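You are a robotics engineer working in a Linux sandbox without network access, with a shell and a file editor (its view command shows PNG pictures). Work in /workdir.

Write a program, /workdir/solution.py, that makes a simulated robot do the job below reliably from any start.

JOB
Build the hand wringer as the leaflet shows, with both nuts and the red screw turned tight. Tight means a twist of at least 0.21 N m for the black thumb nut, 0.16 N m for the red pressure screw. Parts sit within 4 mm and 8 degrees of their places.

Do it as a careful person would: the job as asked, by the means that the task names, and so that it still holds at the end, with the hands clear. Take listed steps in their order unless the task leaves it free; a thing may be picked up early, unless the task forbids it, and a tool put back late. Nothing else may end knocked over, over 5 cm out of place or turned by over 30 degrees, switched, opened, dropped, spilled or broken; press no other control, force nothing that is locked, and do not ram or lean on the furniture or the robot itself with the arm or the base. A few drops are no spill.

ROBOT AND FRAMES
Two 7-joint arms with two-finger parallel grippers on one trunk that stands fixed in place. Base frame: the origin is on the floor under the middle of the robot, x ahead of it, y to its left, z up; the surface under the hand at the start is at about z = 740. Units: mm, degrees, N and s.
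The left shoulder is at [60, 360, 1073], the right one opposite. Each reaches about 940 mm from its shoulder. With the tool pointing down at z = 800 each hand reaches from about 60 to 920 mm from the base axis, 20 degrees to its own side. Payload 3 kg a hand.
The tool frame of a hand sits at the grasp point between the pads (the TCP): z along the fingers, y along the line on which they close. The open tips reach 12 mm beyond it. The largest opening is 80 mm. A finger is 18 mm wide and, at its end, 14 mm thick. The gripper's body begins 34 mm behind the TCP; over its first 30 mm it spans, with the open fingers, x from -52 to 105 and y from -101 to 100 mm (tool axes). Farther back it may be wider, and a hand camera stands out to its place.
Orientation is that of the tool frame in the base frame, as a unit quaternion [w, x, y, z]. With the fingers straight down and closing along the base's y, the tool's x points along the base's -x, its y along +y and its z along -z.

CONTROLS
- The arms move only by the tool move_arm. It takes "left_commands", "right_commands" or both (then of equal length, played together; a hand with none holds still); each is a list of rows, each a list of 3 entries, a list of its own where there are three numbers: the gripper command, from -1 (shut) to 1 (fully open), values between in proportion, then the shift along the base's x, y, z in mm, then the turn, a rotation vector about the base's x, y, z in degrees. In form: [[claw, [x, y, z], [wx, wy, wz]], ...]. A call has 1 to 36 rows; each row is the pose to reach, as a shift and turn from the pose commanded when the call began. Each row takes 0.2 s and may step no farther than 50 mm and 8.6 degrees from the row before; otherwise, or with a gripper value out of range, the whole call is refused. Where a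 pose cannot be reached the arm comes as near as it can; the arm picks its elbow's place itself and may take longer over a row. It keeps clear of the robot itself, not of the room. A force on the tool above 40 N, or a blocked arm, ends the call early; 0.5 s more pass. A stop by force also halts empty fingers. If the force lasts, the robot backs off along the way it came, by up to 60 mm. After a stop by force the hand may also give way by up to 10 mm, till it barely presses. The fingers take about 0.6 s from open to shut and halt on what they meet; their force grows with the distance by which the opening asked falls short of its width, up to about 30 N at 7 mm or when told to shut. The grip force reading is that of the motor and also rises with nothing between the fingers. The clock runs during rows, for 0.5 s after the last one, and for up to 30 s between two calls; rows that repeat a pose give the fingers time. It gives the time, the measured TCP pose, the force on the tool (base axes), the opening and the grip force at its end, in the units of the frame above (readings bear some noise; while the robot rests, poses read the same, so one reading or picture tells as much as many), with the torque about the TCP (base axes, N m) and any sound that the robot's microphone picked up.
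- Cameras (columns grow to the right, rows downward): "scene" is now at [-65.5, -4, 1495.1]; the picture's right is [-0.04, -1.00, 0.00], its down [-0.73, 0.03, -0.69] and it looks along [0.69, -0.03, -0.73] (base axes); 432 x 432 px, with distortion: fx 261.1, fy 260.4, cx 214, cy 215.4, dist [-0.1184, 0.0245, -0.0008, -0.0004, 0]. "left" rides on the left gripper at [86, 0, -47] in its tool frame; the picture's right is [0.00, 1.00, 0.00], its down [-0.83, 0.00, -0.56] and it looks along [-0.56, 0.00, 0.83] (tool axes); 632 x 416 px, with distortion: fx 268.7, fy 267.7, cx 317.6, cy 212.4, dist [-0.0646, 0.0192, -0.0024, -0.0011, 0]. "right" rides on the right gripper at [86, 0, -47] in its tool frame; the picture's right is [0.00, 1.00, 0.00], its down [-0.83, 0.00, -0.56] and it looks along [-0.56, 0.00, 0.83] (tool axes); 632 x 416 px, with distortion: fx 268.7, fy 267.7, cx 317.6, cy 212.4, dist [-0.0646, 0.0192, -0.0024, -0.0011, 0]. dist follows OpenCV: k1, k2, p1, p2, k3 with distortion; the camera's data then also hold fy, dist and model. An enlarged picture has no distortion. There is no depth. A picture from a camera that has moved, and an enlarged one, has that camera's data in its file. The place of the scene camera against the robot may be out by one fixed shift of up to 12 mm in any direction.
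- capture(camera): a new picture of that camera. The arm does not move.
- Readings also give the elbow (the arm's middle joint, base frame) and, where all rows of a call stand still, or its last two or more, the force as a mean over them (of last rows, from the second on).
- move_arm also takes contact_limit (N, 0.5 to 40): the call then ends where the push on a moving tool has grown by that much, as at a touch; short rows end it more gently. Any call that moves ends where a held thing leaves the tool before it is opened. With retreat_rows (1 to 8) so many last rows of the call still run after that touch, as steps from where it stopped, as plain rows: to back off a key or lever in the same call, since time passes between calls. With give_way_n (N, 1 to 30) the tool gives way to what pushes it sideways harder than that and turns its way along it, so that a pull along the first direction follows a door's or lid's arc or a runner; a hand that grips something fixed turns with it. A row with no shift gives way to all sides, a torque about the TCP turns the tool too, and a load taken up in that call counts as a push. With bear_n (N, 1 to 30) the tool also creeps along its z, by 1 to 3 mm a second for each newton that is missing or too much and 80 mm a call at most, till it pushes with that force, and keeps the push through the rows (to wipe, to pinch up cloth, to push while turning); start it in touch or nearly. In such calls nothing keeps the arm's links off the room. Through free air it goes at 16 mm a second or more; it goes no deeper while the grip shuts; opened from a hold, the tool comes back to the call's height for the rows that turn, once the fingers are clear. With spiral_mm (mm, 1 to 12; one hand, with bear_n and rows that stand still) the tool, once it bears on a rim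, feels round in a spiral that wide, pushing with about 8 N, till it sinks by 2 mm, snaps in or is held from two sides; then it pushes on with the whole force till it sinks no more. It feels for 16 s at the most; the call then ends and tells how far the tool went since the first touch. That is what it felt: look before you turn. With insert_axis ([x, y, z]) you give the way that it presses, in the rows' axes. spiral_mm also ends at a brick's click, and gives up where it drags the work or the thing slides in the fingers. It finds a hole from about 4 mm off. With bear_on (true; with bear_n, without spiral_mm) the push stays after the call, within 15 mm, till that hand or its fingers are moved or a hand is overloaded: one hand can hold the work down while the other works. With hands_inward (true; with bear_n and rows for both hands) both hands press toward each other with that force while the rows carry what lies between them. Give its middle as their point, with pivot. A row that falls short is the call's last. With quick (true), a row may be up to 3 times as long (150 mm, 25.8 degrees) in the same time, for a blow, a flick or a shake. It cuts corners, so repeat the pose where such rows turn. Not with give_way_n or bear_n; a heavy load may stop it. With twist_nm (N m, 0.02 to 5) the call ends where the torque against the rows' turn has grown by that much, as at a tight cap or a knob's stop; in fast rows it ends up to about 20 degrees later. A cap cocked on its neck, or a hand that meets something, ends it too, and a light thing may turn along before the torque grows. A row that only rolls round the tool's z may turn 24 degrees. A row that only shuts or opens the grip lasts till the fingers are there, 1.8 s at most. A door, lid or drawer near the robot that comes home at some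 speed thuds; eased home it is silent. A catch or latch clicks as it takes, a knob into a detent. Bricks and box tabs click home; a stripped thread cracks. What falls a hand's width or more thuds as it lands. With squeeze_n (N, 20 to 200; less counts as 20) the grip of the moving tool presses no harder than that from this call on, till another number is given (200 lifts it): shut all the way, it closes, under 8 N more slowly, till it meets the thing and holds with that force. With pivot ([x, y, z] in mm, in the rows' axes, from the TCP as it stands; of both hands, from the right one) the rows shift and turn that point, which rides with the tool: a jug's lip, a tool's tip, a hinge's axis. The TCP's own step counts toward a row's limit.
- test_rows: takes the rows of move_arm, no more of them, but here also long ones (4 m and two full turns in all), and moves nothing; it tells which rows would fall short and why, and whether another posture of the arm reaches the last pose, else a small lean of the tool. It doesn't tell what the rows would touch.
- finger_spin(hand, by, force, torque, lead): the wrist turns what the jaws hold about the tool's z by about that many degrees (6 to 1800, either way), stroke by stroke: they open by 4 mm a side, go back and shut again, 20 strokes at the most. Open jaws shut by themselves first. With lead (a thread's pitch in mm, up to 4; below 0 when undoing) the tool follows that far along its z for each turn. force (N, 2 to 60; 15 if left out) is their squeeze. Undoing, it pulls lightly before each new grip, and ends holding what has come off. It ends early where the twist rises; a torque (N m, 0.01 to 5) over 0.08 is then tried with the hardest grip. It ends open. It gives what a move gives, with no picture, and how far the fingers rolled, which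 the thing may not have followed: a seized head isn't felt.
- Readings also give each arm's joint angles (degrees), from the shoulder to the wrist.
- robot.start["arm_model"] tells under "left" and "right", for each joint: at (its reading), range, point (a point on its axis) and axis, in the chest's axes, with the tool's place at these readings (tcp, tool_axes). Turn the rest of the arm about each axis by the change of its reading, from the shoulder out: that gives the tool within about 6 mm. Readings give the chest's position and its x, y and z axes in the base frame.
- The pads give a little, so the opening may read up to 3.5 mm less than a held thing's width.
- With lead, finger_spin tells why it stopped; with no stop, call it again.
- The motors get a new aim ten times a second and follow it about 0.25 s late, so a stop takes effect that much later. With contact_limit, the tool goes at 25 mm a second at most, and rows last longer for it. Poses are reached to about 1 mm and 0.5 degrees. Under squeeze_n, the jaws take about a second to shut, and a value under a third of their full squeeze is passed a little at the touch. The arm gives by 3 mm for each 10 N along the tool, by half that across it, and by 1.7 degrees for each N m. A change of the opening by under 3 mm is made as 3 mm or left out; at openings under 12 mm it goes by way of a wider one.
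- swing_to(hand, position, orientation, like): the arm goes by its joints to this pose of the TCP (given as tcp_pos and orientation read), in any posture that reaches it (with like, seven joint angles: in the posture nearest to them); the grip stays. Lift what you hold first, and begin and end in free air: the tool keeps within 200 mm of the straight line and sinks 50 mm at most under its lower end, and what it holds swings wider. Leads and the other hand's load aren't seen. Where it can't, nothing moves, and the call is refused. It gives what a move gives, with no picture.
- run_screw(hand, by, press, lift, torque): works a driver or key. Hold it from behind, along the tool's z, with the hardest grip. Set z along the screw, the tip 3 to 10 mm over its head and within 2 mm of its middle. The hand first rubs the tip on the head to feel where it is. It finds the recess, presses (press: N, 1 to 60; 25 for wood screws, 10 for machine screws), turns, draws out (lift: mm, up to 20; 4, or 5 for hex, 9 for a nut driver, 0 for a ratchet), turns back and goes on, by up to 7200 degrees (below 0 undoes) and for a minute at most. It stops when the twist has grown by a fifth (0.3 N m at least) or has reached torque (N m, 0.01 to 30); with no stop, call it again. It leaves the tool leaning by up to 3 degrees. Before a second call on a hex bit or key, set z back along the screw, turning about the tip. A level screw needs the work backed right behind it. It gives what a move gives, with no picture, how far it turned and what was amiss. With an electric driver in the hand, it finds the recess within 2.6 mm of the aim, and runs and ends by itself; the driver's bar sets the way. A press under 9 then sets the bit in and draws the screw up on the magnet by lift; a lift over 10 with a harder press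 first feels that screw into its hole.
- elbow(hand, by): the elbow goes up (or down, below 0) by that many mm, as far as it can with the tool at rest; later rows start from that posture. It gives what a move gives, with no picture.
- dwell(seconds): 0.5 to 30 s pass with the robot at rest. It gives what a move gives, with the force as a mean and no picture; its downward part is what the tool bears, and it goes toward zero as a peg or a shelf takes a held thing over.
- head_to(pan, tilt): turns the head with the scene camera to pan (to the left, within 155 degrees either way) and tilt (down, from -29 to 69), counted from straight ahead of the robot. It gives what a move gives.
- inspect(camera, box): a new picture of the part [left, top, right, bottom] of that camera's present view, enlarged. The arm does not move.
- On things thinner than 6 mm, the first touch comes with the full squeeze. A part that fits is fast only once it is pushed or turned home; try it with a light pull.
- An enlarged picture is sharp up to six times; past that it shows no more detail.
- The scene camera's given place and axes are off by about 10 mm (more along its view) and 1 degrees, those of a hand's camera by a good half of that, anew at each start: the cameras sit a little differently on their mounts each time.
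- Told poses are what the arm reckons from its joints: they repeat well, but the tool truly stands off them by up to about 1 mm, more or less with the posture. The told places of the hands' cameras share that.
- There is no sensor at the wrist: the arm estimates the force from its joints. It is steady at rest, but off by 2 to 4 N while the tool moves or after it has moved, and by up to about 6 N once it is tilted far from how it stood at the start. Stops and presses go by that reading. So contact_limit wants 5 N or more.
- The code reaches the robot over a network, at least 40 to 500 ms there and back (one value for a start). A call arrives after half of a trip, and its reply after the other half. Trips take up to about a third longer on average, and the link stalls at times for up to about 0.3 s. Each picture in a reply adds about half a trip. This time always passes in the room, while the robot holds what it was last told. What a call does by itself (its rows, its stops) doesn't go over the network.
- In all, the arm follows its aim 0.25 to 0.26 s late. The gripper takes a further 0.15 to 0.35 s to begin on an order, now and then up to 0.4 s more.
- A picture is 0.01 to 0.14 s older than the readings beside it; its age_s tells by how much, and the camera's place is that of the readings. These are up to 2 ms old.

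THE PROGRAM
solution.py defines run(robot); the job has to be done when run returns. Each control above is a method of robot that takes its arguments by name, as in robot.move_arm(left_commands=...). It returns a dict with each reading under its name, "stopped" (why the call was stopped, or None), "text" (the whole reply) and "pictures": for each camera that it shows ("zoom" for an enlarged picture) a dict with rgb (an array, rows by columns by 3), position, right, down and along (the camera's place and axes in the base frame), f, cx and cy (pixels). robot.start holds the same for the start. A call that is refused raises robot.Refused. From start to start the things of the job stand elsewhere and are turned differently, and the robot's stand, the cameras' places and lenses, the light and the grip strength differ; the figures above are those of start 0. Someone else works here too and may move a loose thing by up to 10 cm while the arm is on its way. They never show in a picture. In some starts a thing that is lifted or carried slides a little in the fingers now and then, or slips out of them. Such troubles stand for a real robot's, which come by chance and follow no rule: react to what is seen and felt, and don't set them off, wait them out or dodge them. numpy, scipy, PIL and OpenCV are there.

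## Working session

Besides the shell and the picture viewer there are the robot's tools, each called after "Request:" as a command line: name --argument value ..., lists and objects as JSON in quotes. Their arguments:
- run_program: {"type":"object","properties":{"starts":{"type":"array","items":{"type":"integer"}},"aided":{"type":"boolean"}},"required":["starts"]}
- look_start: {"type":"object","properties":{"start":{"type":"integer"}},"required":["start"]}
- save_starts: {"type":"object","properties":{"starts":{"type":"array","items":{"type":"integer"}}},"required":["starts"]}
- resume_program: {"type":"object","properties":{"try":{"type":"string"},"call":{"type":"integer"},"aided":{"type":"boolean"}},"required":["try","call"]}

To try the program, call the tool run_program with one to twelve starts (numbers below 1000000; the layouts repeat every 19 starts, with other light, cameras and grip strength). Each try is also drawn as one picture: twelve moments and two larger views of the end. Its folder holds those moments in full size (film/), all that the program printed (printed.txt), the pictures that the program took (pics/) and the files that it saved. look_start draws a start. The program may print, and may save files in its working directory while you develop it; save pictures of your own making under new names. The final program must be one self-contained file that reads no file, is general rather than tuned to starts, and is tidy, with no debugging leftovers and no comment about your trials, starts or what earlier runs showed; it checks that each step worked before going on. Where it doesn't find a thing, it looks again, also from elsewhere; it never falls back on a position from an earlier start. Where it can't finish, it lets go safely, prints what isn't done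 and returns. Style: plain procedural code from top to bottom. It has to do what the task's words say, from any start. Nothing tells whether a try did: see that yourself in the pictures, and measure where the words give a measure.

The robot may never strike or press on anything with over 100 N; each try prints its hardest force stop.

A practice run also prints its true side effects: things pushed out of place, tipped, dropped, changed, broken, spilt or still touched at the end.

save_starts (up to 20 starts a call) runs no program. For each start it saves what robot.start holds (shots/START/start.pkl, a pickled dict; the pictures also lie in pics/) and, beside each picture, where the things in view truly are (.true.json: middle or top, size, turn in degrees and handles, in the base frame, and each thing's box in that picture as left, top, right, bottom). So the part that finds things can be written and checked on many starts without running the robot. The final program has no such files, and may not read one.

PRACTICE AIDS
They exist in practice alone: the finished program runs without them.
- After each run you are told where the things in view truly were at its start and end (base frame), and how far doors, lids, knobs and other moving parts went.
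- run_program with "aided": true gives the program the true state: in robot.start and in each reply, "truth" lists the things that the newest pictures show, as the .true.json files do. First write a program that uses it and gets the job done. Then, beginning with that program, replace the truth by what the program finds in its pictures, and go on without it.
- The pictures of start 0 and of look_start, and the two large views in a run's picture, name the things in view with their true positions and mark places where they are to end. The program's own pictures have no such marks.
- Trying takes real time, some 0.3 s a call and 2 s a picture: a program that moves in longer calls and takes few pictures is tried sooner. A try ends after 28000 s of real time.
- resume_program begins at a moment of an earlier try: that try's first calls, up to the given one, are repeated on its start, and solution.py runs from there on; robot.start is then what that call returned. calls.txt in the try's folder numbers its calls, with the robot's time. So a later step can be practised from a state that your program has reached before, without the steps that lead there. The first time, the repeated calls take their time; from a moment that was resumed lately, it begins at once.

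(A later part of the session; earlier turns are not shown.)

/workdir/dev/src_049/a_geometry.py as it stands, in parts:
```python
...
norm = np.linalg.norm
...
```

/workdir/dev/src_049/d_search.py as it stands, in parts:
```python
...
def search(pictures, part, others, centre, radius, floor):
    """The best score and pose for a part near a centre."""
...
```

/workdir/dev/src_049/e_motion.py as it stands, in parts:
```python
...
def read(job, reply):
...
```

```bash
cd /workdir; python3 dev/last.py 049_start504 30 0; cat src/f_parts.py; cat src/b_models.py
```

```text
# ---------------------------------------------------------------- how each part lies, is held and goes in

UPRIGHT, HALF_TURN, END_TO_END = np.eye(4), turn(180 * Z), turn(90 * Z) @ turn(90 * X)
ALL_ROUND = [turn(a * Z) for a in range(0, 360, 15)]


def grips(bases, width, tilts, depths, cost=0.0, rakes=()):
    """Ways to hold a part. Each base is a tool pose in the part's frame, which is then tilted about the line
    on which the fingers close and drawn back by a depth; the first depth is the best. Where room is short, the
    hand may come down off the middle by one of the rakes, and one finger draws the part in."""
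    starts = [(7, 0), (4, 0)] + [(5, rake * side) for rake in rakes for side in (1, -1)]
    return [Record(pose=base @ turn(tilt * Y) @ shift(z=-depth), start=base @ turn(tilt * Y) @ shift(0, rake, -depth),
                   width=width, opening=min(80, width + 2 * (play + abs(rake))),
                   cost=cost + abs(depth - depths[0]) / 3 + norm(base[:2, 3]) / 15 + (play < 7) + abs(rake) / 8)
            for base, tilt, depth, (play, rake) in product(bases, tilts, depths, starts)]


def across(height, places=(0, 15, -15, 30, -30), rolls=(0,), yaws=(90,)):
    """Bases for holding a long part from above, the fingers closing across it."""
    return [shift(0, y, height) @ turn(roll * Y) @ turn(yaw * Z) @ DOWN
            for y, roll, yaw in product(places, rolls, yaws)]


def by_edge(half_width, thickness):
    """Ways to hold a flat part that stands on a long edge."""
    bases = [shift(side * (half_width - 8), 0, thickness / 2) @ base
             for side in (1, -1) for base in across(0, (0, 25, -25), [90 * side])]
    return grips(bases, thickness, [0], (3,), 10, [11])


CRANK_GRIPS = grips(across(-55, (-195, -203), range(-30, 31, 10)), 17.6, [-30], (5,))


def kind(name, form, seats, stages, holds, **details):
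    """seats: the places in the frame. stages: heights over the seat at which the part is lined up.
    rests, leans: the ways up it can lie by itself and against something. alike: turns that leave it as it is.
    axis: what it is round about. spread: how far its pose may be off a guess. rolls: how else it may be put in.
    cant: how far it may be tilted as it goes in. drop: how far above the seat it is let go.
    release: how much the fingers then open. host: the part that takes it. hollow: whether it is open on top.
    pitch, torque, aim: its thread, the least twist that counts as tight and the twist to go for."""
    usual = dict(rests=[UPRIGHT], leans=[], alike=[UPRIGHT, HALF_TURN], axis=None, spread=(6, 6, 3, 2, 0.15, 8),
                 rolls=[], cant=0, drop=0, release=12, host=None, hollow=False, pitch=0, torque=0, aim=0)
    return Record(name=name, shape=form, small=form.high[1] < 50, seats=seats, stages=stages, grips=holds,
                  **{**usual, **details})


def kit():
    """The parts in the leaflet's order."""
    small = dict(rests=[UPRIGHT, turn(90 * Y)], alike=ALL_ROUND, axis=Z, spread=(6, 12))
    steep, slight = [*range(-50, 51, 10), -65, 65, -80, 80, -90, 90], (0, 12, -12)
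    ends, rakes = (1, -1), (11, 21)
    ears = [shift(16 * end, 0, 10) @ turn(90 * end * Y) @ DOWN for end in ends]
    return [
        kind('drip gutter', gutter_shape(), [shift(z=11.2)], [17],
             grips(across(24), 56, slight, (-4, 0)) + by_edge(28, 24), hollow=True),
        kind('crank roller', roller_shape(True), [shift(z=77.8)], [135, 60],
             grips(across(0, (0, -15, -30), [0, 4, -4, 8, -8, *range(-108, 109, 12)], (90, -90)), 42, [0], (3,)),
             rests=[turn(78 * Y), turn(-78 * Y)], alike=[UPRIGHT], axis=Y, spread=(6, 6, 3, 2, 12, 8),
             rolls=range(-80, 81, 20)),
        kind('apron board', apron_shape(), [shift(62 * end, 0, 85) for end in ends], [21],
             grips(across(9), 49.7, slight, (2.5, 5, 6.5)) + by_edge(25, 8.6), release=5),
        kind('plain roller', roller_shape(False), [shift(z=119.8)], [93, 18],
             grips(across(0, rolls=(0, 10, -10, 20, -20)), 42, slight, (3,)), axis=Y, spread=(6, 6, 3, 2, 0.01, 8)),
        kind('bearing block', block_shape(), [shift(0, -127 * end, 126) for end in ends], [104, 74],
             grips([shift(z=15) @ DOWN], 13.4, (0, 7.5, -7.5), (7,), 0, rakes)
             + grips([shift(z=12) @ DOWN], 13.4, (0, 13, -13, 170, 180, -170), (5, 8), 2, rakes)
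             + grips([shift(z=11) @ turn(90 * Z) @ DOWN], 41.6, range(-180, 180, 15), (5, 8), 2, rakes[:1])
             + grips(ears, 21.8, range(-90, 91, 15), (3, 6), 5, rakes)
             + grips([shift(z=15) @ END_TO_END], 30, range(-180, 180, 15), (5, 8), 15, rakes[:1]),
             rests=[UPRIGHT, turn(90 * X), turn(90 * Y)], leans=[turn(140 * X), turn(180 * X)],
             spread=(6, 12), drop=21),
        kind('red spring', spring_shape(), [shift(0, -127 * end, 145.8) for end in ends], [58],
             grips([shift(z=15) @ DOWN], 21.5, (8, -8, 0, 12, -12), (8,))
             + grips([shift(z=13) @ DOWN], 21.5, steep, (5, 8), 1, rakes)
             + grips([shift(z=12) @ END_TO_END], 24, [0], (5, 8), 15, rakes[:1]),
             **dict(small, alike=ALL_ROUND + [pose @ shift(z=24) @ turn(180 * Y) for pose in ALL_ROUND]),
             drop=5, cant=6),
        kind('pressure beam', beam_shape(), [shift(z=168.3)], [60, 31],
             grips(across(13), 42, slight, (-2, 1)) + by_edge(21, 13)),
        kind('top bar', bar_shape(), [shift(z=195.2)], [32],
             grips(across(16), 59, slight, (-4, -1)) + by_edge(29, 16), leans=[turn(180 * Y)]),
        kind('thumb nut', nut_shape(), [shift(22.5 * end, 127.5 * end, 211) for end in ends], [16],
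             grips([shift(z=9.5) @ DOWN], 27.5, steep, (5, 8), 0, rakes)
             + grips([shift(z=12.5) @ DOWN], 27.5, steep, (5, 8), 1.5, rakes)
             + grips([shift(z=z) @ DOWN for z in (5, 2.5)], 27.5, (135, 145, 155, -135, -145, -155), (5, 8), 3, rakes)
             + grips([shift(z=7.5) @ END_TO_END], 14.8, [0], (5, 8), 15, rakes[:1]),
             **small, leans=[turn(180 * Y)], drop=6.5, pitch=1, torque=0.21, aim=0.31),
        kind('pressure screw', screw_shape(), [shift(z=182.5)], [41],
             grips([shift(z=55) @ DOWN], 39, range(-135, 136, 15), (3, 7), 0, rakes[:1])
             + grips([shift(z=49) @ DOWN], 39, (75, 90, 105, -75, -90, -105), (3, 7), 2, rakes[:1])
             + grips([shift(0, y, 55) @ END_TO_END for y in (0, 6, -6, 11, -11)], 16, [0], (18,), 2, rakes),
             **dict(small, rests=[turn(72 * Y)]), leans=[turn(a * Y) for a in (0, 90, 135, 180)],
             drop=8, host='top bar', pitch=2, torque=0.16, aim=0.21)]


def nearest(part, goal):
    """The pose that is as good as the goal and closest to how the part is turned now."""
    goal = min((goal @ same for same in part.alike), key=lambda pose: norm(pose[:3, :3] - part.pose[:3, :3]))
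    if part.axis is not None:
        goal = goal @ turn(part.axis * dot(part.axis, turn_vector(inverse(goal) @ part.pose)))
    return goal


def misfit(part, goal):
    """How far a part is from a goal, in mm and in degrees."""
    goal, centre = nearest(part, goal), part.shape.solids[0].corners.mean(0)
    return norm(apply(part.pose, centre) - apply(goal, centre)), norm(turn_vector(inverse(goal) @ part.pose))


def seated(part, goal, slack=0.0):
    """Whether a part is seen in its place. It cannot have sunk into its seat, so a low reading is excused."""
    off, turned = min(misfit(part, goal), misfit(part, shift(z=-1.5) @ goal))
    return off < 3.3 + slack and turned < 6.5 + slack and not part.overturned


def rest_on_seat(job, part):
    """Corrects the height of a seated part, which is known better than it can be seen."""
    part.pose = shift(z=nearest(part, job.frame.pose @ part.seat)[2, 3] - part.pose[2, 3]) @ part.pose


# ---------------------------------------------------------------- the kit
# The frame's origin lies under its middle on the board, with y along the rollers and the label towards -x.
# Each part is drawn the way it sits in the finished wringer.

TABLE_HEIGHT, BOARD_HEIGHT = 740, 9


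def frame_shape():
    solids = [prism(rounded(69.7, 144.7, 12), (4, 10.6), GREEN, 1.6), box((-64, -44), (-45, 45), (10.5, 10.8), WHITE)]
    for end in (1, -1):
        plate = (121.2 * end, 132.8 * end)
        solids += [prism([(-54, 10.6), (54, 10.6), (29.5, 50), (-29.5, 50)], plate, GREEN, 0.8, 'y'),
                   box((-29.4, 29.4), plate, (50, 72), GREEN, 0.8),
                   prism(circle(2.85, 22.3 * end, 127 * end), (195.2, 222), STEEL, 0.8)]
        for side in (1, -1):
            outlines = [[(14.9, 50), (29.6, 50), (29.6, 195.2), (17.5, 195.2), (14.9, 192.2)],
                        [(6.6, 72), (14.9, 72), (14.9, 125.3), (6.6, 121.2)],
                        [(29.6, 66.5), (79.7, 77.5), (79.7, 84.6), (29.6, 84.6)]]
            solids += [prism(np.multiply(outline, (side, 1)), plate, GREEN, 0.8, 'y') for outline in outlines]
            solids.append(prism(circle(3.7, 62 * side, 127 * end), (84.6, 98.6), STEEL, 1.2))
    return shape(solids)


def board_shape():
    strips = [((-249, 119), (440, 448.5)), ((-249, 119), (-488.5, -480)),
              *product([(-150, -30)], [(200, 208), (242, 250)]), *product([(-175, -167), (-133, -125)], [(-45, 75)]),
              *product([(-180, -170), (-20, -10)], [(285, 427), (-374, -234)])]
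    rails = [box(xs, ys, (0, 6), WOOD) for xs, ys in strips]
    return shape([box((-250, 120), (-490, 450), (-BOARD_HEIGHT, 0), BLUE)] + rails)


def roller_shape(crank):
    solids = [prism(circle(21), (-98, 98), WHITE, 1, 'y'),
              prism(circle(5.7), (-151 if crank else -137, 137), STEEL, 0, 'y'),
              prism(circle(10), (136.2, 140.8), STEEL, 0.5, 'y'), prism(circle(10), (-140.8, -136.2), STEEL, 0.5, 'y')]
    if crank:
        solids += [prism(np.vstack([circle(8.5), circle(8, 0, -55)]), (-155.5, -150.6), GREEN, 0.3, 'y'),
                   prism(circle(8.8, 0, -55), (-214.6, -155.5), RED, 0.7, 'y')]
    return shape(solids)


def gutter_shape():
    return shape([prism(rounded(27.6, 104.2, 7), (22.5, 24), STEEL), prism(rounded(27, 103.6, 7), (0, 22.5), MIRROR)])


def apron_shape():
    holes = [prism(circle(5.3, 0, y), (0.5, 8.7), HOLE) for y in (127, -127)]
    return shape([prism(rounded(24.9, 139.7, 6), (0.6, 8.6), WOOD, 0.5)] + holes)


def block_shape():
    ears = [box((12 * a, 20.7 * a), (6.6 * b, 10.9 * b), (0, 20), BRASS, 0.5) for a in (1, -1) for b in (1, -1)]
    return shape([box((-14, 14), (-6.7, 6.7), (0, 20), BRASS, 0.3), prism(circle(6.3), (20, 30), BRASS, 2.4)] + ears)


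def spring_shape():
    return shape([prism(circle(10.6), (0.3, 23.7), RED, 0.8), prism(circle(7.6), (0.2, 23.8), HOLE)])


def beam_shape():
    return shape([box((-21, 21), (-120, 120), (0, 13), BLACK, 0.4),
                  box((-13.5, 13.5), (-138, 138), (0, 13), BLACK, 0.4)])


def bar_shape():
    holes = [prism(circle(4.3, 22.3 * end, 127 * end), (-0.1, 16.1), HOLE) for end in (1, -1)]
    holes.append(prism(circle(4.2), (-0.1, 22.1), HOLE))
    return shape([prism(rounded(29.2, 142.5, 6), (0, 16), GREEN, 0.7), prism(circle(12), (16, 22), BRASS, 0.5)] + holes)


def nut_shape():
    return shape([prism(circle(13.7), (4.2, 14.8), BLACK, 0.3), prism(circle(8.4), (0.2, 4.2), BLACK),
                  prism(circle(3.4), (0.1, 14.9), HOLE)])


def screw_shape():
    lobes = [(7, 13 * np.cos(a), 13 * np.sin(a)) for a in np.radians([0, 60, 120])] + [(17.6, 0, 0)]
    levels = [(47, 2.2), (49.6, 0), (60.4, 0), (63, 2.2)]
    knob = [solid([(x, y, z) for z, cut in levels for end in (1, -1)
                   for x, y in circle(radius - cut, a * end, b * end)], RED)
            for radius, a, b in lobes]
    return shape(knob + [prism(circle(3.6), (0, 47), STEEL, 1)])


def holder_shape():
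    return shape([prism(rounded(25, 25, 4), (0, 40), WOOD, 0.5), prism(circle(5.2), (0.1, 40.1), HOLE)])


def leaflet_shape(half_width):
    return shape([prism([(-5, 0), (150, 268), (200, 268), (200, 0)], (-half_width, half_width), ROOM, 0, 'y')])


# ---------------------------------------------------------------- the robot's hand, in its tool frame

def skin(form, spacing):
    """Points spread over the surface of a shape, closer together along its sharp edges."""
    sharp = form.edges[dot(form.edges[:, 6:9], form.edges[:, 9:12]) < 0.5, :3]
    points = [some[np.unique((some / size).round(), axis=0, return_index=True)[1]]
              for some, size in ((np.vstack([form.corners, form.edges[:, :3]]), spacing), (sharp, spacing / 3))]
    for piece in form.solids:
        spans = zip(piece.corners.min(0), piece.corners.max(0))
        grid = np.array(list(product(*[np.linspace(a, b, int((b - a) / spacing) + 2) for a, b in spans])))
        heights = grid @ piece.planes[:, :3].T + piece.planes[:, 3]
        feet = grid - heights.max(1)[:, None] * piece.planes[heights.argmax(1), :3]
        on_face = (feet @ piece.planes[:, :3].T + piece.planes[:, 3]).max(1) < 0.01
        points.append(feet[on_face & (np.abs(heights.max(1)) < 0.6 * spacing)])
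    return np.vstack(points)


FINGER = shape([box((-9, 9), (0, 14), (-6, 12), ROBOT),
                solid([*product((-9, 9), (6, 14), [-6]), *product((-10.5, 10.5), (15, 26), (-24, -34))], ROBOT)])
PALM = shape([solid([*product((-18, 18), (-101, 101), [-34]), *product((-21, 21), (-101, 101), [-100])], ROBOT),
              box((-52, -30), (-16, 16), (-80, -45), ROBOT), box((72, 108), (-17, 17), (-84, -46), ROBOT),
              solid([*product([20], (-8, 8), (-88, -102)), *product([80], (-8, 8), (-62, -76))], ROBOT),
              prism(circle(46), (-265, -100), ROBOT), box((-35, 35), (-90, 90), (-140, -105), ROBOT)])
# The forearm is drawn from the wrist joint, with x towards the elbow and y towards the robot's middle.
FOREARM = shape([solid([(x, y, z) for x, z in circle(56) for y in (-55, 130)]
                       + [(x, y, z) for x, z in circle(58, 330) for y in (-60, 65)], ROBOT)])
# The room round the hand that the forearm's end may take up, whatever the posture.
SWEEP = shape([prism(circle(200), (-265, -150), ROBOT)])
FINGER_SKIN, PALM_SKIN, FOREARM_SKIN, SWEEP_SKIN = skin(FINGER, 4), skin(PALM, 11), skin(FOREARM, 13), skin(SWEEP, 30)
```

View /tmp/a.png

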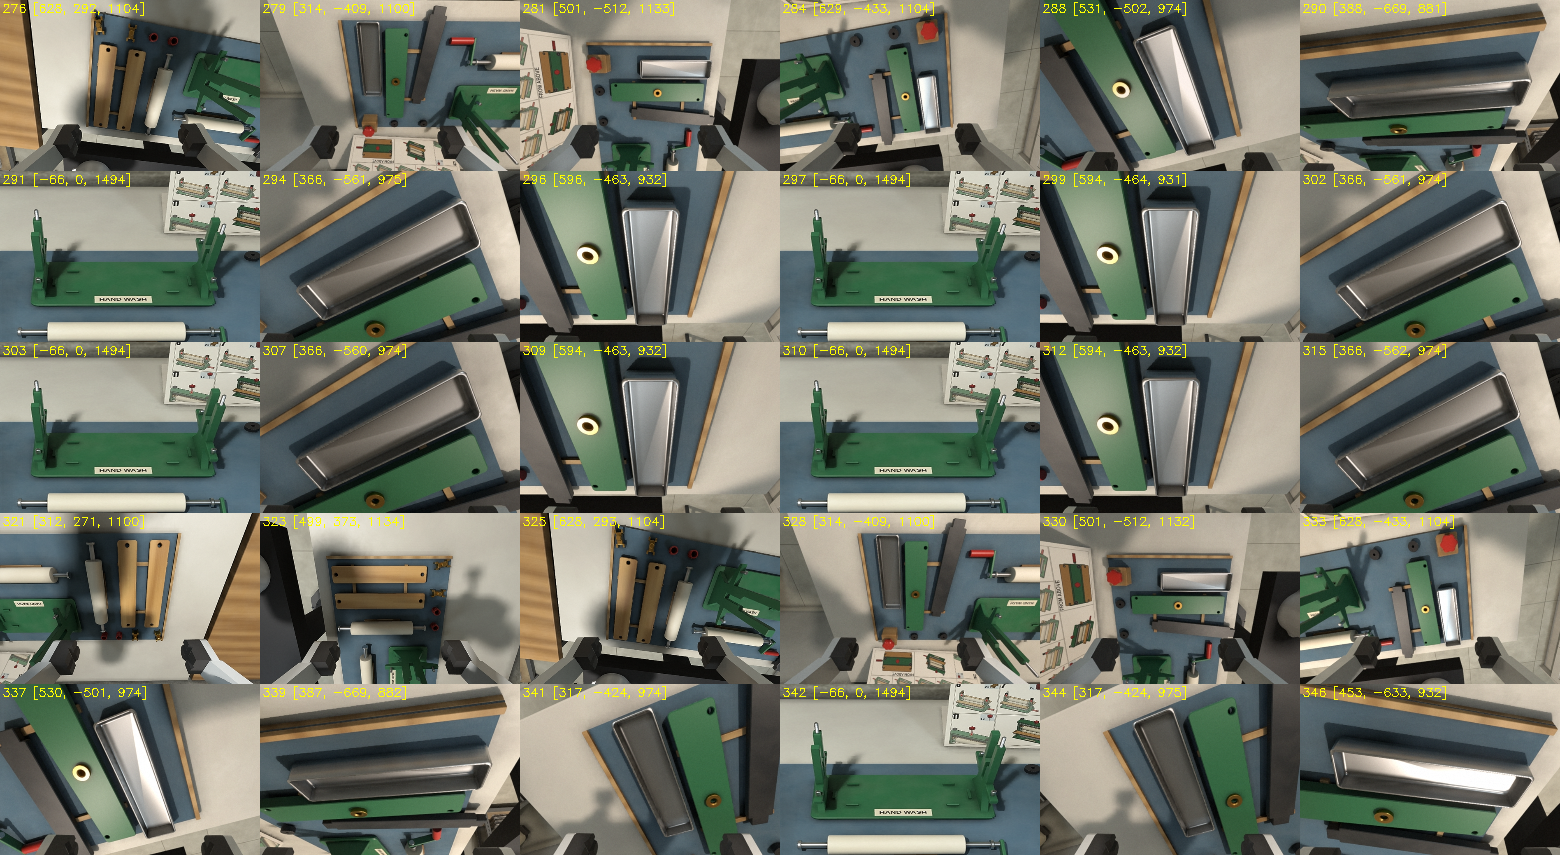

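```bash
cd /workdir; cat > /tmp/m.py <<'E'
import glob,re,ast,numpy as np
n=0
for f in sorted(glob.glob('runs/*/log.txt')):
    L=open(f).read().split('\n')
    st=next((l for l in L if ' stock ' in l),None)
    if st is None or not L[0].split()[2:3]==['frame']: continue
    n+=1
    try: stock=ast.literal_eval(st[st.index('[('):])
    except Exception: continue
    done=set()
    touched=set()
    cur=None
    for l in L:
        m=re.search(r' plan (\w+ \w+) ',l)
        if m: cur=m.group(1)
        m=re.search(r' grasp True [\d.]+ \[(.*?)\]',l)
        if m and cur:
            p=np.array(m.group(1).split(),float)
            if cur not in touched:
                c=[np.array(q) for k,q in stock if k==cur[:9] and q is not None]
                if c:
                    d=min(c,key=lambda q:np.linalg.norm(q[:2]-p[:2]))
                    if np.linalg.norm(d[:2]-p[:2])>12: print(f[5:-8],l.split()[0],cur,d[:2],'->',p[[0,1,5]].round(),round(np.linalg.norm(d[:2]-p[:2])))
                touched.add(cur)
        if ' DONE ' in l: touched.discard(cur)
print(n)
E
python3 /tmp/m.py; cat dev/k1.py | head -40; ls dev
```

```text
019_start0 645.7 bearing block [ 88. 415.] -> [ 44. 383. -48.] 55
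019_start13 1039.9 red spring [ 85. 279.] -> [ 71. 359. -15.] 81
019_start2 814.5 bearing block [ 86. 338.] -> [ 23. 349.  -1.] 64
020_start1 1372.7 crank roller [-150.   15.] -> [-0. -1. -0.] 151
020_start14 1345.7 crank roller [-150.   15.] -> [ 1. -2. -0.] 152
020_start15 1073.2 red spring [ 85. 278.] -> [ 84. 225.  21.] 53
020_start15 2240.5 crank roller [-150.   15.] -> [-0. -1.  0.] 151
020_start16 692.6 bearing block [ 86. 401.] -> [ 33. 376.   3.] 59
020_start16 1081.4 red spring [ 84. 278.] -> [  86.  225. -141.] 53
020_start16 1386.0 crank roller [-150.   15.] -> [-0.  1. -0.] 150
020_start18 499.3 crank roller [-150.   15.] -> [-1. -1.  0.] 150
020_start3 1234.8 red spring [ 85. 224.] -> [-171.  -77.   18.] 395
020_start3 1406.8 crank roller [-150.   16.] -> [-2.  0.  0.] 149
020_start4 1074.0 crank roller [-150.   15.] -> [-2. -1.  1.] 149
020_start5 1260.9 red spring [ 84. 224.] -> [ 84. 280. -18.] 56
020_start5 1529.2 crank roller [-150.   16.] -> [ 0. -2. -0.] 151
020_start6 986.5 red spring [ 85. 278.] -> [ 85. 225.  33.] 53
020_start6 1406.9 crank roller [-150.   15.] -> [-1. -1.  0.] 149
020_start7 924.4 red spring [ 85. 278.] -> [ 85. 225.  24.] 53
020_start7 1118.5 crank roller [-150.   16.] -> [ 0. -1. -0.] 151
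020_start8 1215.3 red spring [ 84. 224.] -> [ 84. 280.  15.] 57
020_start8 1407.5 crank roller [-150.   15.] -> [-3.  0. -0.] 148
021_start10 291.5 crank roller [-150.   15.] -> [-0.  1. -0.] 150
021_start11 248.2 crank roller [-150.   15.] -> [ 0.  1. -0.] 151
021_start20 315.5 crank roller [-150.   15.] -> [-2.  3. -0.] 149
021_start22 376.5 crank roller [-150.   15.] -> [-2.  2. -0.] 149
021_start22 1030.5 red spring [ 85. 279.] -> [ 44. 293. -18.] 44
021_start23 272.6 crank roller [-150.   15.] -> [ 0. -2. -0.] 151
021_start25 376.6 crank roller [-150.   15.] -> [-0. -1. -0.] 151
021_start27 287.8 crank roller [-150.   15.] -> [-2. -3.  0.] 149
021_start28 248.4 crank roller [-150.   15.] -> [-0.  2.  0.] 151
021_start33 342.8 crank roller [-150.   15.] -> [-1. -4. -0.] 151
021_start34 267.4 crank roller [-150.   15.] -> [1. 1. 0.] 152
024_start200 296.8 crank roller [-150.   16.] -> [-2. -1. -0.] 149
024_start200 956.1 red spring [ 85. 278.] -> [ 70. 352.  -5.] 76
024_start201 275.2 crank roller [-150.   15.] -> [-0.  0. -0.] 150
024_start202 557.2 crank roller [-150.   15.] -> [-2. -3. -0.] 150
024_start203 338.0 crank roller [-150.   16.] -> [ 0. -3. -0.] 151
024_start204 914.9 red spring [ 84. 224.] -> [ 82. 281.  -9.] 57
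024_start204 1973.9 crank roller [-150.   15.] -> [-1. -2.  0.] 150
024_start205 284.8 crank roller [-150.   15.] -> [ 0. -0. -0.] 151
024_start206 345.1 crank roller [-150.   15.] -> [-1.  0. -0.] 150
024_start207 316.1 crank roller [-150.   15.] -> [-1. -1. -0.] 150
024_start207 839.6 bearing block [ 86. 338.] -> [ 43. 327. -10.] 44
024_start209 370.3 crank roller [-150.   16.] -> [-1. -1. -0.] 150
024_start209 959.1 bearing block [ 85. 338.] -> [ 38. 371. -50.] 58
024_start210 282.0 crank roller [-150.   16.] -> [-1.  2. -0.] 150
024_start210 646.7 bearing block [130. 443.] -> [ 42. 420.   1.] 91
024_start216 318.3 crank roller [-150.   15.] -> [-0. -0. -0.] 151
024_start216 721.1 bearing block [ 85. 338.] -> [ 32. 288.   2.] 73
026_start200 290.1 crank roller [-150.   15.] -> [-1.  1.  0.] 150
026_start200 1003.7 pressure beam [  80. -435.] -> [-141. -258.  -96.] 283
026_start200 1497.9 thumb nut [  92. -341.] -> [  20. -303.    4.] 82
026_start208 306.2 crank roller [-150.   16.] -> [-1. -0. -0.] 150
026_start212 338.6 crank roller [-150.   16.] -> [-1. -1. -0.] 150
026_start212 935.9 red spring [ 85. 278.] -> [ 66. 365.  -1.] 89
026_start213 277.6 crank roller [-150.   16.] -> [-0.  2.  0.] 150
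026_start215 322.2 crank roller [-150.   16.] -> [-1. -3. -0.] 150
026_start216 719.3 bearing block [ 85. 338.] -> [ 25. 345.   1.] 60
026_start216 2098.5 crank roller [-150.   15.] -> [ 2. -2.  0.] 153
026_start216 2177.9 pressure screw [ -15. -456.] -> [  96. -461.  125.] 112
026_start217 264.8 crank roller [-150.   15.] -> [-1.  1.  0.] 149
026_start217 917.9 red spring [ 85. 278.] -> [ 99. 370.  11.] 93
026_start223 284.6 crank roller [-150.   16.] -> [-1. -2.  0.] 151
026_start235 258.7 crank roller [-150.   15.] -> [-1. -2. -0.] 150
026_start24 266.0 crank roller [-150.   15.] -> [ 1. -0. -0.] 151
029_start301 1294.5 crank roller [-150.   15.] -> [-3. -0.  1.] 148
029_start303 288.0 crank roller [-150.   15.] -> [-1. -3. -0.] 150
029_start304 1556.1 crank roller [-150.   15.] -> [-0. -2.  1.] 151
029_start305 1067.4 red spring [ 85. 278.] -> [ 51. 283. -10.] 34
029_start305 1855.8 crank roller [-150.   15.] -> [-0. -0.  1.] 151
029_start306 1447.9 crank roller [-150.   15.] -> [-2. -2.  1.] 149
029_start307 1546.3 crank roller [-150.   15.] -> [-1. -1.  0.] 150
029_start308 257.0 crank roller [-150.   15.] -> [-1.  0.  0.] 150
029_start309 539.8 apron board [-96. 395.] -> [-96. 315. -90.] 80
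029_start309 1731.3 crank roller [-150.   15.] -> [-1. -2.  1.] 150
029_start310 1526.4 crank roller [-150.   15.] -> [-1. -2.  0.] 150
029_start311 1531.1 crank roller [-150.   15.] -> [-3. -1.  1.] 148
031_start313 396.7 crank roller [-150.   15.] -> [-1. -1. -0.] 150
031_start314 376.9 crank roller [-150.   15.] -> [-0.  0. -0.] 150
031_start315 1502.3 crank roller [-150.   16.] -> [-1. -3.  1.] 150
031_start316 1722.2 crank roller [-150.   15.] -> [ 0. -1.  0.] 151
031_start317 477.6 crank roller [-150.   15.] -> [-1.  0. -0.] 149
031_start318 1596.8 crank roller [-150.   15.] -> [-1. -2.  0.] 150
031_start319 1425.0 crank roller [-150.   16.] -> [-1. -4.  0.] 150
031_start319 1533.0 pressure screw [  98. -482.] -> [  94. -469.  100.] 14
031_start320 1570.7 crank roller [-150.   15.] -> [-2. -2.  1.] 149
031_start321 235.6 drip gutter [ -91. -433.] -> [-149. -433.  -90.] 58
031_start321 1738.0 crank roller [-150.   15.] -> [ 1. -2.  0.] 152
031_start322 1465.7 crank roller [-150.   15.] -> [ 0. -3.  0.] 151
031_start323 628.1 bearing block [ 85. 338.] -> [ 68. 346. -49.] 19
031_start323 1450.9 crank roller [-150.   15.] -> [-2. -1.  0.] 149
032_start324 298.4 crank roller [-150.   15.] -> [-1. -0.  0.] 150
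032_start325 1493.9 crank roller [-150.   15.] -> [-2. -3.  0.] 149
032_start326 332.9 crank roller [-150.   16.] -> [-1. -1. -0.] 150
032_start327 1568.4 crank roller [-150.   15.] -> [-0. -2.  0.] 150
032_start328 870.0 pressure beam [  36. -492.] -> [ -88. -260.  -90.] 263
032_start328 1546.7 crank roller [-150.   15.] -> [-0. -2.  1.] 151
032_start329 1533.2 crank roller [-150.   15.] -> [ 0. -2.  0.] 151
032_start330 1821.7 crank roller [-150.   16.] -> [ 1. -2.  0.] 152
032_start331 1927.2 crank roller [-150.   15.] -> [-2. -3.  1.] 149
032_start332 1700.6 crank roller [-150.   15.] -> [-0. -1.  0.] 151
032_start333 304.9 crank roller [-150.   15.] -> [-1. -2. -0.] 150
032_start334 1627.1 crank roller [-150.   15.] -> [ 0. -2.  0.] 151
032_start335 332.6 crank roller [-150.   15.] -> [-1. -0.  0.] 150
032_start335 819.5 red spring [ 85. 278.] -> [ 49. 366.  95.] 95
037_start412 360.6 crank roller [-150.   15.] -> [-1. -0. -0.] 149
037_start413 393.8 crank roller [-150.   15.] -> [-2. -3.  0.] 149
037_start414 640.4 bearing block [ 85. 401.] -> [ 22. 379.  -0.] 67
037_start414 1940.1 crank roller [-150.   15.] -> [-0. -3.  0.] 151
037_start415 282.4 crank roller [-150.   15.] -> [-1. -0.  0.] 150
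037_start416 258.9 crank roller [-150.   15.] -> [-1. -1. -0.] 150
037_start417 971.5 pressure beam [  42. -475.] -> [-154. -264.  -93.] 288
037_start417 1724.2 crank roller [-150.   15.] -> [ 0. -2.  0.] 151
037_start418 302.8 crank roller [-150.   15.] -> [-1.  1. -0.] 149
037_start419 653.2 bearing block [130. 443.] -> [220. 397.  87.] 101
037_start419 1618.8 crank roller [-150.   15.] -> [-3. -2.  1.] 148
037_start420 348.5 crank roller [-150.   15.] -> [-1.  1.  0.] 150
037_start421 1820.7 crank roller [-150.   15.] -> [-0. -2.  1.] 151
037_start422 276.3 crank roller [-150.   15.] -> [-1.  0.  0.] 150
037_start422 528.4 bearing block [ 85. 400.] -> [ 36. 419.   0.] 53
037_start423 1582.2 crank roller [-150.   15.] -> [-2. -2.  0.] 149
041_start436 2077.3 crank roller [-150.   16.] -> [ 1. -1. -0.] 152
041_start437 2056.1 crank roller [-150.   15.] -> [ 0. -1. -0.] 151
041_start438 265.9 crank roller [-150.   15.] -> [-1. -1. -0.] 150
041_start439 288.8 crank roller [-150.   15.] -> [-1. -2. -0.] 150
041_start440 338.1 crank roller [-150.   15.] -> [-1. -2. -0.] 150
041_start442 2074.4 crank roller [-150.   15.] -> [ 1. -1. -0.] 152
041_start443 309.9 crank roller [-150.   15.] -> [-1. -1. -0.] 149
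041_start444 292.5 crank roller [-150.   15.] -> [-0.  5.  0.] 150
041_start445 1766.1 crank roller [-150.   15.] -> [-1. -1.  0.] 150
041_start446 2523.5 crank roller [-150.   16.] -> [-1. -2.  0.] 150
041_start447 500.6 bearing block [ 85. 338.] -> [ 35. 300.   0.] 63
041_start447 1733.2 crank roller [-150.   16.] -> [-2. -2.  0.] 149
046_start460 311.3 crank roller [-150.   15.] -> [-2. -2.  0.] 149
046_start461 291.3 crank roller [-150.   15.] -> [-0. -2. -0.] 150
046_start462 287.5 crank roller [-150.   16.] -> [-1. -2. -0.] 150
046_start463 586.8 bearing block [ 85. 399.] -> [ 26. 415.  -0.] 61
046_start463 1809.3 crank roller [-150.   15.] -> [ 1. -1. -0.] 152
046_start464 1509.7 crank roller [-150.   15.] -> [ 1. -2. -0.] 152
046_start465 1695.2 crank roller [-150.   15.] -> [-1. -2.  0.] 150
046_start466 297.1 crank roller [-150.   15.] -> [-1. -4. -0.] 150
046_start467 1754.0 crank roller [-150.   15.] -> [-1. -1.  0.] 150
046_start468 284.5 crank roller [-150.   16.] -> [-2.  0.  0.] 149
046_start469 353.1 crank roller [-150.   15.] -> [-0.  1. -0.] 150
046_start473 1659.1 crank roller [-150.   15.] -> [ 1. -3. -0.] 152
046_start492 219.4 drip gutter [ -90. -433.] -> [-145. -451.  -91.] 58
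046_start492 1480.5 crank roller [-150.   16.] -> [-0. -1. -0.] 151
127
exec(open('/workdir/dev/lib.py').read())
def records(d):
    out=[]; f=open(d+'/rec.pkl','rb')
    try:
        while True: out.append(pickle.load(f))
    except EOFError: return out
def fk(model,q,chest):
    T=shift(*chest); pts=[]; axs=[]
    J=[dict(point=p,axis=a,at=t) for p,a,t in zip(model['point'],model['axis'],model['at'])]
    for j,a in zip(J,q):
        pts.append(apply(T,j['point'])); axs.append(T[:3,:3]@j['axis']); T=T@turn_about(np.array(j['point'],float),np.array(j['axis'])*(a-j['at']))
    return np.array(pts),np.array(axs)
def samples(pat):
  D=[]
  for d in sorted(glob.glob(pat)):
    R=records(d); job=Record(arms=[Record(name=n,side=s,shoulder=np.array([60,360*s,1073]),held=None) for n,s in (('left',1),('right',-1))])
    for l in open(d+'/log.txt'):
        if 'POSE' in l and 'True' in l:
            n,k,r=R[int(l.split('#')[1].split()[0])]; read(job,r); arm=job.arms['right' in l]
            D.append((d[-2:],Record(**vars(arm)),*fk(R[0][2]['arm_model'][arm.name],arm.joints,(0,0,1073))))
  return D
if sys.argv[0].endswith('k1.py'):
  D=samples(sys.argv[1])
  print('now vs fk',max(norm(forearm_now(a)[:3,3]-P[5]) for d,a,P,A in D),max(angle(forearm_now(a)[:3,0],a.side*A[4]) for d,a,P,A in D),max(angle(forearm_now(a)[:3,1],-a.side*A[5]) for d,a,P,A in D))
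  for BLEND in (0,.1,.2,.6,.4):
    E=[norm(posture(a,a.tool[None])[0][0][:3,3]-P[5]) for d,a,P,A in D]; print(BLEND,np.percentile(E,[50,80,90,95,100]))
  for (d,a,P,A),e in zip(D,E):
    if e>15 or abs(a.joints[2])>60: print(d,a.name[0],a.tool[:3,3].round(),a.tool[:3,2].round(2),a.joints.round(),round(e),posture(a,a.tool[None])[1].round(1))
F
L
S
ba.py
base0.py
base1.py
c1.py
c2.py
c3.py
calls.py
clean.py
data
e1.py
e2.py
e3.py
e4.py
e5.py
e6.py
e7.py
e8.py
hook.py
hook2.py
k1.py
last.py
lay.py
lib.py
m1.py
m2.py
m3.py
m4.py
m5.py
m6.py
m7.py
m8.py
mk.py
n1.py
n10.py
n11.py
n12.py
n13.py
n14.py
n2.py
n3.py
n4.py
n5.py
n6.py
n7.py
n8.py
n9.py
p1.py
p2.py
p3.py
p4.py
p5.py
p6.py
p7.py
p8.py
p9.py
q1.py
q10.py
q11.py
q12.py
q13.py
q14.py
q2.py
q3.py
q4.py
q5.py
q6.py
q7.py
q8.py
q9.py
r1.py
r2.py
r3.py
r4.py
r5.py
r6.py
r7.py
r8.py
replay.py
replay2.py
res.py
resc.py
ress.py
s1.py
s2.py
sets.py
sh_survey.py
snap.py
solution_034.py
solution_038.py
solution_042.py
solution_049.py
src_021
src_031
src_034
src_037
src_038
src_041
src_042
src_046
src_049
sub.py
sum.sh
t1.py
t10.py
t2.py
t3.py
t4.py
t5.py
t6.py
t9.py
u1.py
u2.py
u3.py
u4.py
u5.py
u6.py
u7.py
u8.py
w1.py
w2.py
x1.py
```

```bash
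cd /workdir; cat src/g_survey.py; sed -n 1,200p src/a_geometry.py
```

```text
# ---------------------------------------------------------------- getting to know the table

SURE = 0.45
NEAR = (6, 4, 2.5, 1.5, 1)
FIRST_GUESSES = [shift(*offset) for offset in sorted(product(range(-50, 51, 25), repeat=2), key=norm)]


def set_up(robot):
    job = Record(robot=robot, kit=kit())
    job.arms = [Record(name=name, side=side, shoulder=np.array([60, 360 * side, 1073]), opening=80, held=None,
                       usual_joints=list(robot.start[name + '_joint angles']), balked=[],
                       park=shift(400, 480 * side, 1100) @ turn(-60 * side * Z) @ DOWN)
                for name, side in (('left', 1), ('right', -1))]
    read(job, robot.start)
    cameras = {name: Record(name=name, arm=None, lens=data, place=None, mount=np.eye(4), gain=rough_gain(data['rgb']))
               for name, data in robot.start['pictures'].items()}
    job.scene = cameras['scene']
    for arm in job.arms:
        arm.camera = cameras[arm.name]
        arm.camera.arm, arm.camera.place = arm, inverse(arm.tool) @ camera_pose(arm.camera.lens)
    job.frame, job.board = Record(shape=frame_shape(), pose=None), Record(shape=board_shape(), pose=None)
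    job.leaflet = Record(shape=leaflet_shape(800), pose=None)
    holder = kind('screw holder', holder_shape(), [None], [], [], spread=(6, 6, 3, 2, 2, 12))
    job.parts = [Record(**vars(sort), pose=None, homes=[], seat=None, overturned=False, doubted=np.zeros(3))
                 for sort in job.kit + [holder] for _ in sort.seats]
    job.bodies = [job.frame, job.board, job.leaflet] + job.parts
    return job


def turn_head(job, pan, tilt):
    order(job, 'head_to', pan=float(pan), tilt=float(tilt))
    job.scene.place = camera_pose(order(job, 'capture', camera='scene')['pictures']['scene'])


def find_frame(job):
    """Finds the frame roughly with the scene camera and turns the head to it."""
    frame, floor = job.frame, TABLE_HEIGHT + BOARD_HEIGHT
    for pan in (0, 30, -30):
        turn_head(job, pan, 47)
        centre = apply(turn(pan * Z), (590, 0, floor))
        picture = photograph(job, job.scene, centre[None], 420)
        best = 0.4, None
        for _, pose in guesses([picture], shape(frame.shape.solids[:2]), UPRIGHT, centre, 300, floor + 4, 3):
            frame.pose = pose
            fit([picture], [frame], [], [freedom([frame], (15, 15, 10, 1, 1, 3))], (14, 9, 5, 3))
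            score = support([picture], frame, [])
            if score > best[0]:
                best = score, frame.pose
        frame.pose = best[1]
        if frame.pose is not None:
            balance_white(job, job.scene, [picture])
            label = frame.shape.solids[1].corners * (1, 0.8, 1) * 0.5 + frame.shape.solids[1].corners.mean(0) * 0.5
            ways_round = (frame.pose, frame.pose @ HALF_TURN)
            labels = np.array([project(picture, apply(pose, label)) for pose in ways_round])
            frame.pose = ways_round[sample(picture.rgb, labels)[..., 0].sum(1).argmax()]
            frame.pose = job.board.pose = shift(*frame.pose[:2, 3], floor) @ turn(turn_vector(frame.pose)[2] * Z)
            job.leaflet.pose = frame.pose @ shift(120, 0, -BOARD_HEIGHT)
            return
    raise Unfinished('the frame was not found')


def survey(job, arm, target, radius, views):
    target, pictures = apply(job.frame.pose, target), []
    for distance, heading, slant in views:
        if travel(job, arm, viewpoint(arm, target, distance, heading * arm.side, slant)):
            pictures.append(photograph(job, arm.camera, target[None], radius))
    if len(pictures) < 2:
        raise Unfinished('the table could not be looked over')
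    return pictures


def survey_board(job, arm):
    target = job.board.shape.middle + 340 * arm.side * Y
    return survey(job, arm, target, 260, [(400, 0, 28), (400, -90, 15), (380, -170, 20)])


def survey_frame(job, arm):
    return survey(job, arm, (-40, 0, 90), 170, [(380, -150, 35), (360, -70, 45), (380, 15, 30)])


def match_frame(job, pictures):
    """Moves the frame from its rough place, and one hand camera on its mount, until the pictures confirm it."""
    frame, board, rough = job.frame, job.board, job.frame.pose
    for offset in FIRST_GUESSES:
        frame.pose = board.pose = offset @ rough
        for picture in pictures:
            picture.pose = picture.told
        for reaches in ((30, 18, 10, 6), (10, 6, 3)):
            freedoms = [freedom([frame, board], (15, 15, 1, 0.05, 0.05, 2)), freedom(pictures, (8, 0.7))]
            fit(pictures, [frame], [frame, board], freedoms, reaches)
        if support(pictures, frame, [board]) > SURE + 0.1:
            return
    raise Unfinished('the frame was not recognised from close by')


def calibrate(job, views):
    """Finds the frame exactly, and how each camera truly sits on its mount."""
    frame, board = job.frame, job.board
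    for arm, pictures in zip(job.arms, views):
        balance_white(job, arm.camera, pictures)
        match_frame(job, pictures)
    everything = sum(views, [])
    freedoms = [freedom([frame, board], (5, 5, 1, 0.05, 0.05, 1))]
    freedoms += [freedom(pictures, (4, 0.4)) for pictures in views]
    freedoms += [freedom([picture], (0.4, 0.06)) for picture in everything]
    fit(everything, [frame, board], [frame, board], freedoms, (3, 2, 1.5))
    for arm, pictures in zip(job.arms, views):
        errors = np.array([inverse(picture.told) @ picture.pose for picture in pictures])
        arm.camera.mount = twist(np.r_[errors[:, :3, 3].mean(0), turn_vector(errors).mean(0)])


def calibrate_scene(job):
    """Finds how the scene camera truly sits on its mount."""
    pictures = [photograph(job, job.scene, corners(body), 40) for body in (job.frame, job.board)]
    fit(pictures, [job.frame], known(job), [freedom(pictures, (10, 1))], (40, 25, 14, 8))
    fit(pictures, [job.frame, job.board], known(job), [freedom(pictures, (10, 1))], (8, 5, 3, 2))
    job.scene.mount = inverse(pictures[0].told) @ pictures[0].pose


def find_leaflet(job, arm):
    """Looks behind the arm's half of the board for the leaning plane on which two pictures show the same print.
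    Until it is found, the whole back of the board counts as blocked."""
    pictures = []
    for y in (220, 400):
        target = apply(job.frame.pose, (230, y * arm.side, 120))
        if not travel(job, arm, viewpoint(arm, target, 400, 0, 55)):
            return False
        pictures.append(photograph(job, arm.camera, target[None], 400))
    sideways, up = np.meshgrid(np.arange(-450, 451, 5), np.arange(10, 270, 5))
    grid = np.dstack([up * 0.5, sideways, up * 0.866])
    greys = [np.log(picture.levels[1][..., 0] + 20) for picture in pictures]
    best = 0.5, None
    for x, yaw in product(range(110, 300, 5), range(-20, 21, 2)):
        pose = job.frame.pose @ shift(x, 310 * arm.side, -BOARD_HEIGHT) @ turn(yaw * Z)
        pixels = [project(picture, apply(pose, grid)) for picture in pictures]
        a, b = (image - cv2.blur(image, (7, 7)) for image in map(sample, greys, np.divide(pixels, 2)))
        shown = np.all(list(map(in_picture, pictures, pixels)), 0)
        agreement = shown * 2 * a * b / (cv2.blur(a * a + b * b, (7, 7)) + 0.005)
        agreement = ndimage.uniform_filter1d(agreement.mean(0), 84, mode='constant')
        if agreement.max() > best[0]:
            best = agreement.max(), pose @ shift(y=sideways[0, agreement.argmax()])
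    if best[1] is not None:
        job.leaflet.shape, job.leaflet.pose = leaflet_shape(235), best[1]
    return best[1] is not None


def take_stock(job, pictures):
    """Searches both halves of the board for the parts whose places are not known, the big ones first."""
    centres = [apply(job.frame.pose, job.board.shape.middle + 270 * side * Y) for side in (1, -1)]
    floor = job.frame.pose[2, 3]
    for part in 2 * sorted(job.parts, key=lambda part: -np.prod((part.shape.high - part.shape.low)[:2])):
        if part.pose is None:
            score, pose = best_of(search(pictures, part, known(job), centre, 330, floor) for centre in centres)
            part.pose = pose if score > SURE + 0.05 else None


def get_to_know(job):
    for arm in job.arms:
        slide(job, arm, arm.park, 45)
    find_frame(job)
    views = [(survey_board(job, arm), survey_frame(job, arm)) for arm in job.arms]
    calibrate(job, [board + frame for board, frame in views])
    if not find_leaflet(job, job.arms[1]):
        find_leaflet(job, job.arms[0])
    take_stock(job, views[0][0] + views[1][0])
    for arm in job.arms:
        travel(job, arm, arm.park)
    calibrate_scene(job)


"""Builds the hand wringer with two arms.

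Every thing is modelled as a few convex solids and located by fitting its outline to pictures.
Each part is looked at, picked up, measured again over the frame, eased into its place and checked.
Units are mm and degrees; a pose is a 4 x 4 matrix.
"""
from contextlib import suppress
from itertools import cycle, permutations, product
from types import SimpleNamespace as Record

import cv2
import numpy as np
from scipy import linalg, ndimage
from scipy.spatial import ConvexHull
from scipy.spatial.transform import Rotation

# ---------------------------------------------------------------- poses

X, Y, Z = np.eye(3)
inverse = np.linalg.inv
norm = np.linalg.norm


def shift(x=0.0, y=0.0, z=0.0):
    pose = np.eye(4)
    pose[:3, 3] = x, y, z
    return pose


def turn(vector):
    pose = np.eye(4)
    pose[:3, :3] = cv2.Rodrigues(np.radians(np.asarray(vector, float)))[0]
    return pose


def turn_about(point, vector):
    return shift(*point) @ turn(vector) @ shift(*-point)


def twist(vector):
    return shift(*vector[:3]) @ turn(vector[3:])


def turn_vector(pose):
    return Rotation.from_matrix(pose[..., :3, :3]).as_rotvec(degrees=True)


def apply(pose, points):
    return np.asarray(points, float) @ pose[:3, :3].T + pose[:3, 3]


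def unit(vectors):
    return vectors / (norm(vectors, axis=-1, keepdims=True) + 1e-12)


def dot(a, b):
    return (a * b).sum(-1)


def angle(a, b):
    return np.degrees(np.arccos(np.clip(dot(unit(a), unit(b)), -1, 1)))


def swing(a, b):
    """The smallest rotation vector that takes direction a to direction b."""
    return unit(np.cross(a, b)) * angle(a, b)


# ---------------------------------------------------------------- solids

GREEN, RED, WOOD, BRASS, WHITE, BLACK, STEEL, BLUE, HOLE, MIRROR, ROBOT, ROOM = range(12)


def solid(corners, colour, bevel=0.0):
    """A convex solid: its corners, its face planes and points along its edges."""
    hull = ConvexHull(np.asarray(corners, float))
    normals, edges = hull.equations[:, :3], []
    for face, k in product(range(len(normals)), range(3)):
        other = hull.neighbors[face, k]
        if other > face and normals[face] @ normals[other] < 0.9999:
            a, b = hull.points[hull.simplices[face, [k - 1, k - 2]]]
            count = int(norm(b - a) / 1.5) + 1
            along = (np.arange(count)[:, None] + 0.5) / count
            shared = [*unit(b - a), *normals[face], *normals[other], norm(b - a) / count, bevel]
            edges.append(np.hstack([a + along * (b - a), np.tile(shared, (count, 1))]))
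    return Record(corners=hull.points[hull.vertices], planes=np.unique(hull.equations.round(5), axis=0),
                  edges=np.vstack(edges), colour=colour)


def prism(outline, span, colour, bevel=0.0, axis='z'):
    """A convex outline in (x, y) drawn out along z, or one in (x, z) drawn out along y."""
    corners = np.array([(a, b, c) for a, b in outline for c in span], float)
    return solid(corners if axis == 'z' else corners[:, [0, 2, 1]], colour, bevel)


def box(xs, ys, zs, colour, bevel=0.0):
    return solid(list(product(xs, ys, zs)), colour, bevel)


def circle(radius, a=0.0, b=0.0):
    count = 12 if radius < 8 else 20
    steps = np.arange(count) * 2 * np.pi / count
    return np.column_stack([np.cos(steps), np.sin(steps)]) * radius * (1 + 1.65 / count ** 2) + (a, b)


def rounded(half_x, half_y, radius):
    return np.vstack([circle(radius, a * (half_x - radius), b * (half_y - radius)) for a in (1, -1) for b in (1, -1)])


def shape(solids):
    corners = np.vstack([s.corners for s in solids])
    low, high = corners.min(0), corners.max(0)
    return Record(solids=solids, corners=corners, low=low, high=high, middle=(low + high) / 2,
                  planes=np.vstack([s.planes for s in solids]), colours=np.array([s.colour for s in solids]),
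                  starts=np.cumsum([0] + [len(s.planes) for s in solids[:-1]]),
                  edges=np.vstack([s.edges for s in solids]),
                  edge_solid=np.repeat(np.arange(len(solids)), [len(s.edges) for s in solids]))


def middle(body):
    return apply(body.pose, body.shape.middle)


def corners(body):
    return apply(body.pose, body.shape.corners)


def cast(eye, rays, bodies):
    """What each ray from the eye meets first: how far off, which body, which of its solids, what colour."""
    depth = np.full(len(rays), 1e4)
    owner, piece, colour = np.full(len(rays), -1), np.full(len(rays), -1), np.full(len(rays), ROOM)
    for number, body in enumerate(bodies):
        form, start = body.shape, (eye - body.pose[:3, 3]) @ body.pose[:3, :3]
        way = rays @ body.pose[:3, :3] + 1e-9
        low, high = (form.low - start) / way, (form.high - start) / way
        near = np.flatnonzero(np.minimum(low, high).max(1) < np.maximum(low, high).min(1))
        if len(near) == 0:
            continue
        slope = way[near] @ form.planes[:, :3].T + 1e-12
        reach = -(form.planes[:, :3] @ start + form.planes[:, 3]) / slope
        enter = np.maximum.reduceat(np.where(slope < 0, reach, -1e5), form.starts, axis=1)
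        leave = np.minimum.reduceat(np.where(slope > 0, reach, 1e5), form.starts, axis=1)
        enter[(enter > leave) | (enter < 35)] = 1e5
        first = enter.min(1) < depth[near]
        hit = near[first]
        depth[hit], owner[hit], piece[hit] = enter.min(1)[first], number, enter.argmin(1)[first]
        colour[hit] = form.colours[piece[hit]]
    return Record(depth=depth, owner=owner, piece=piece, colour=colour)
```

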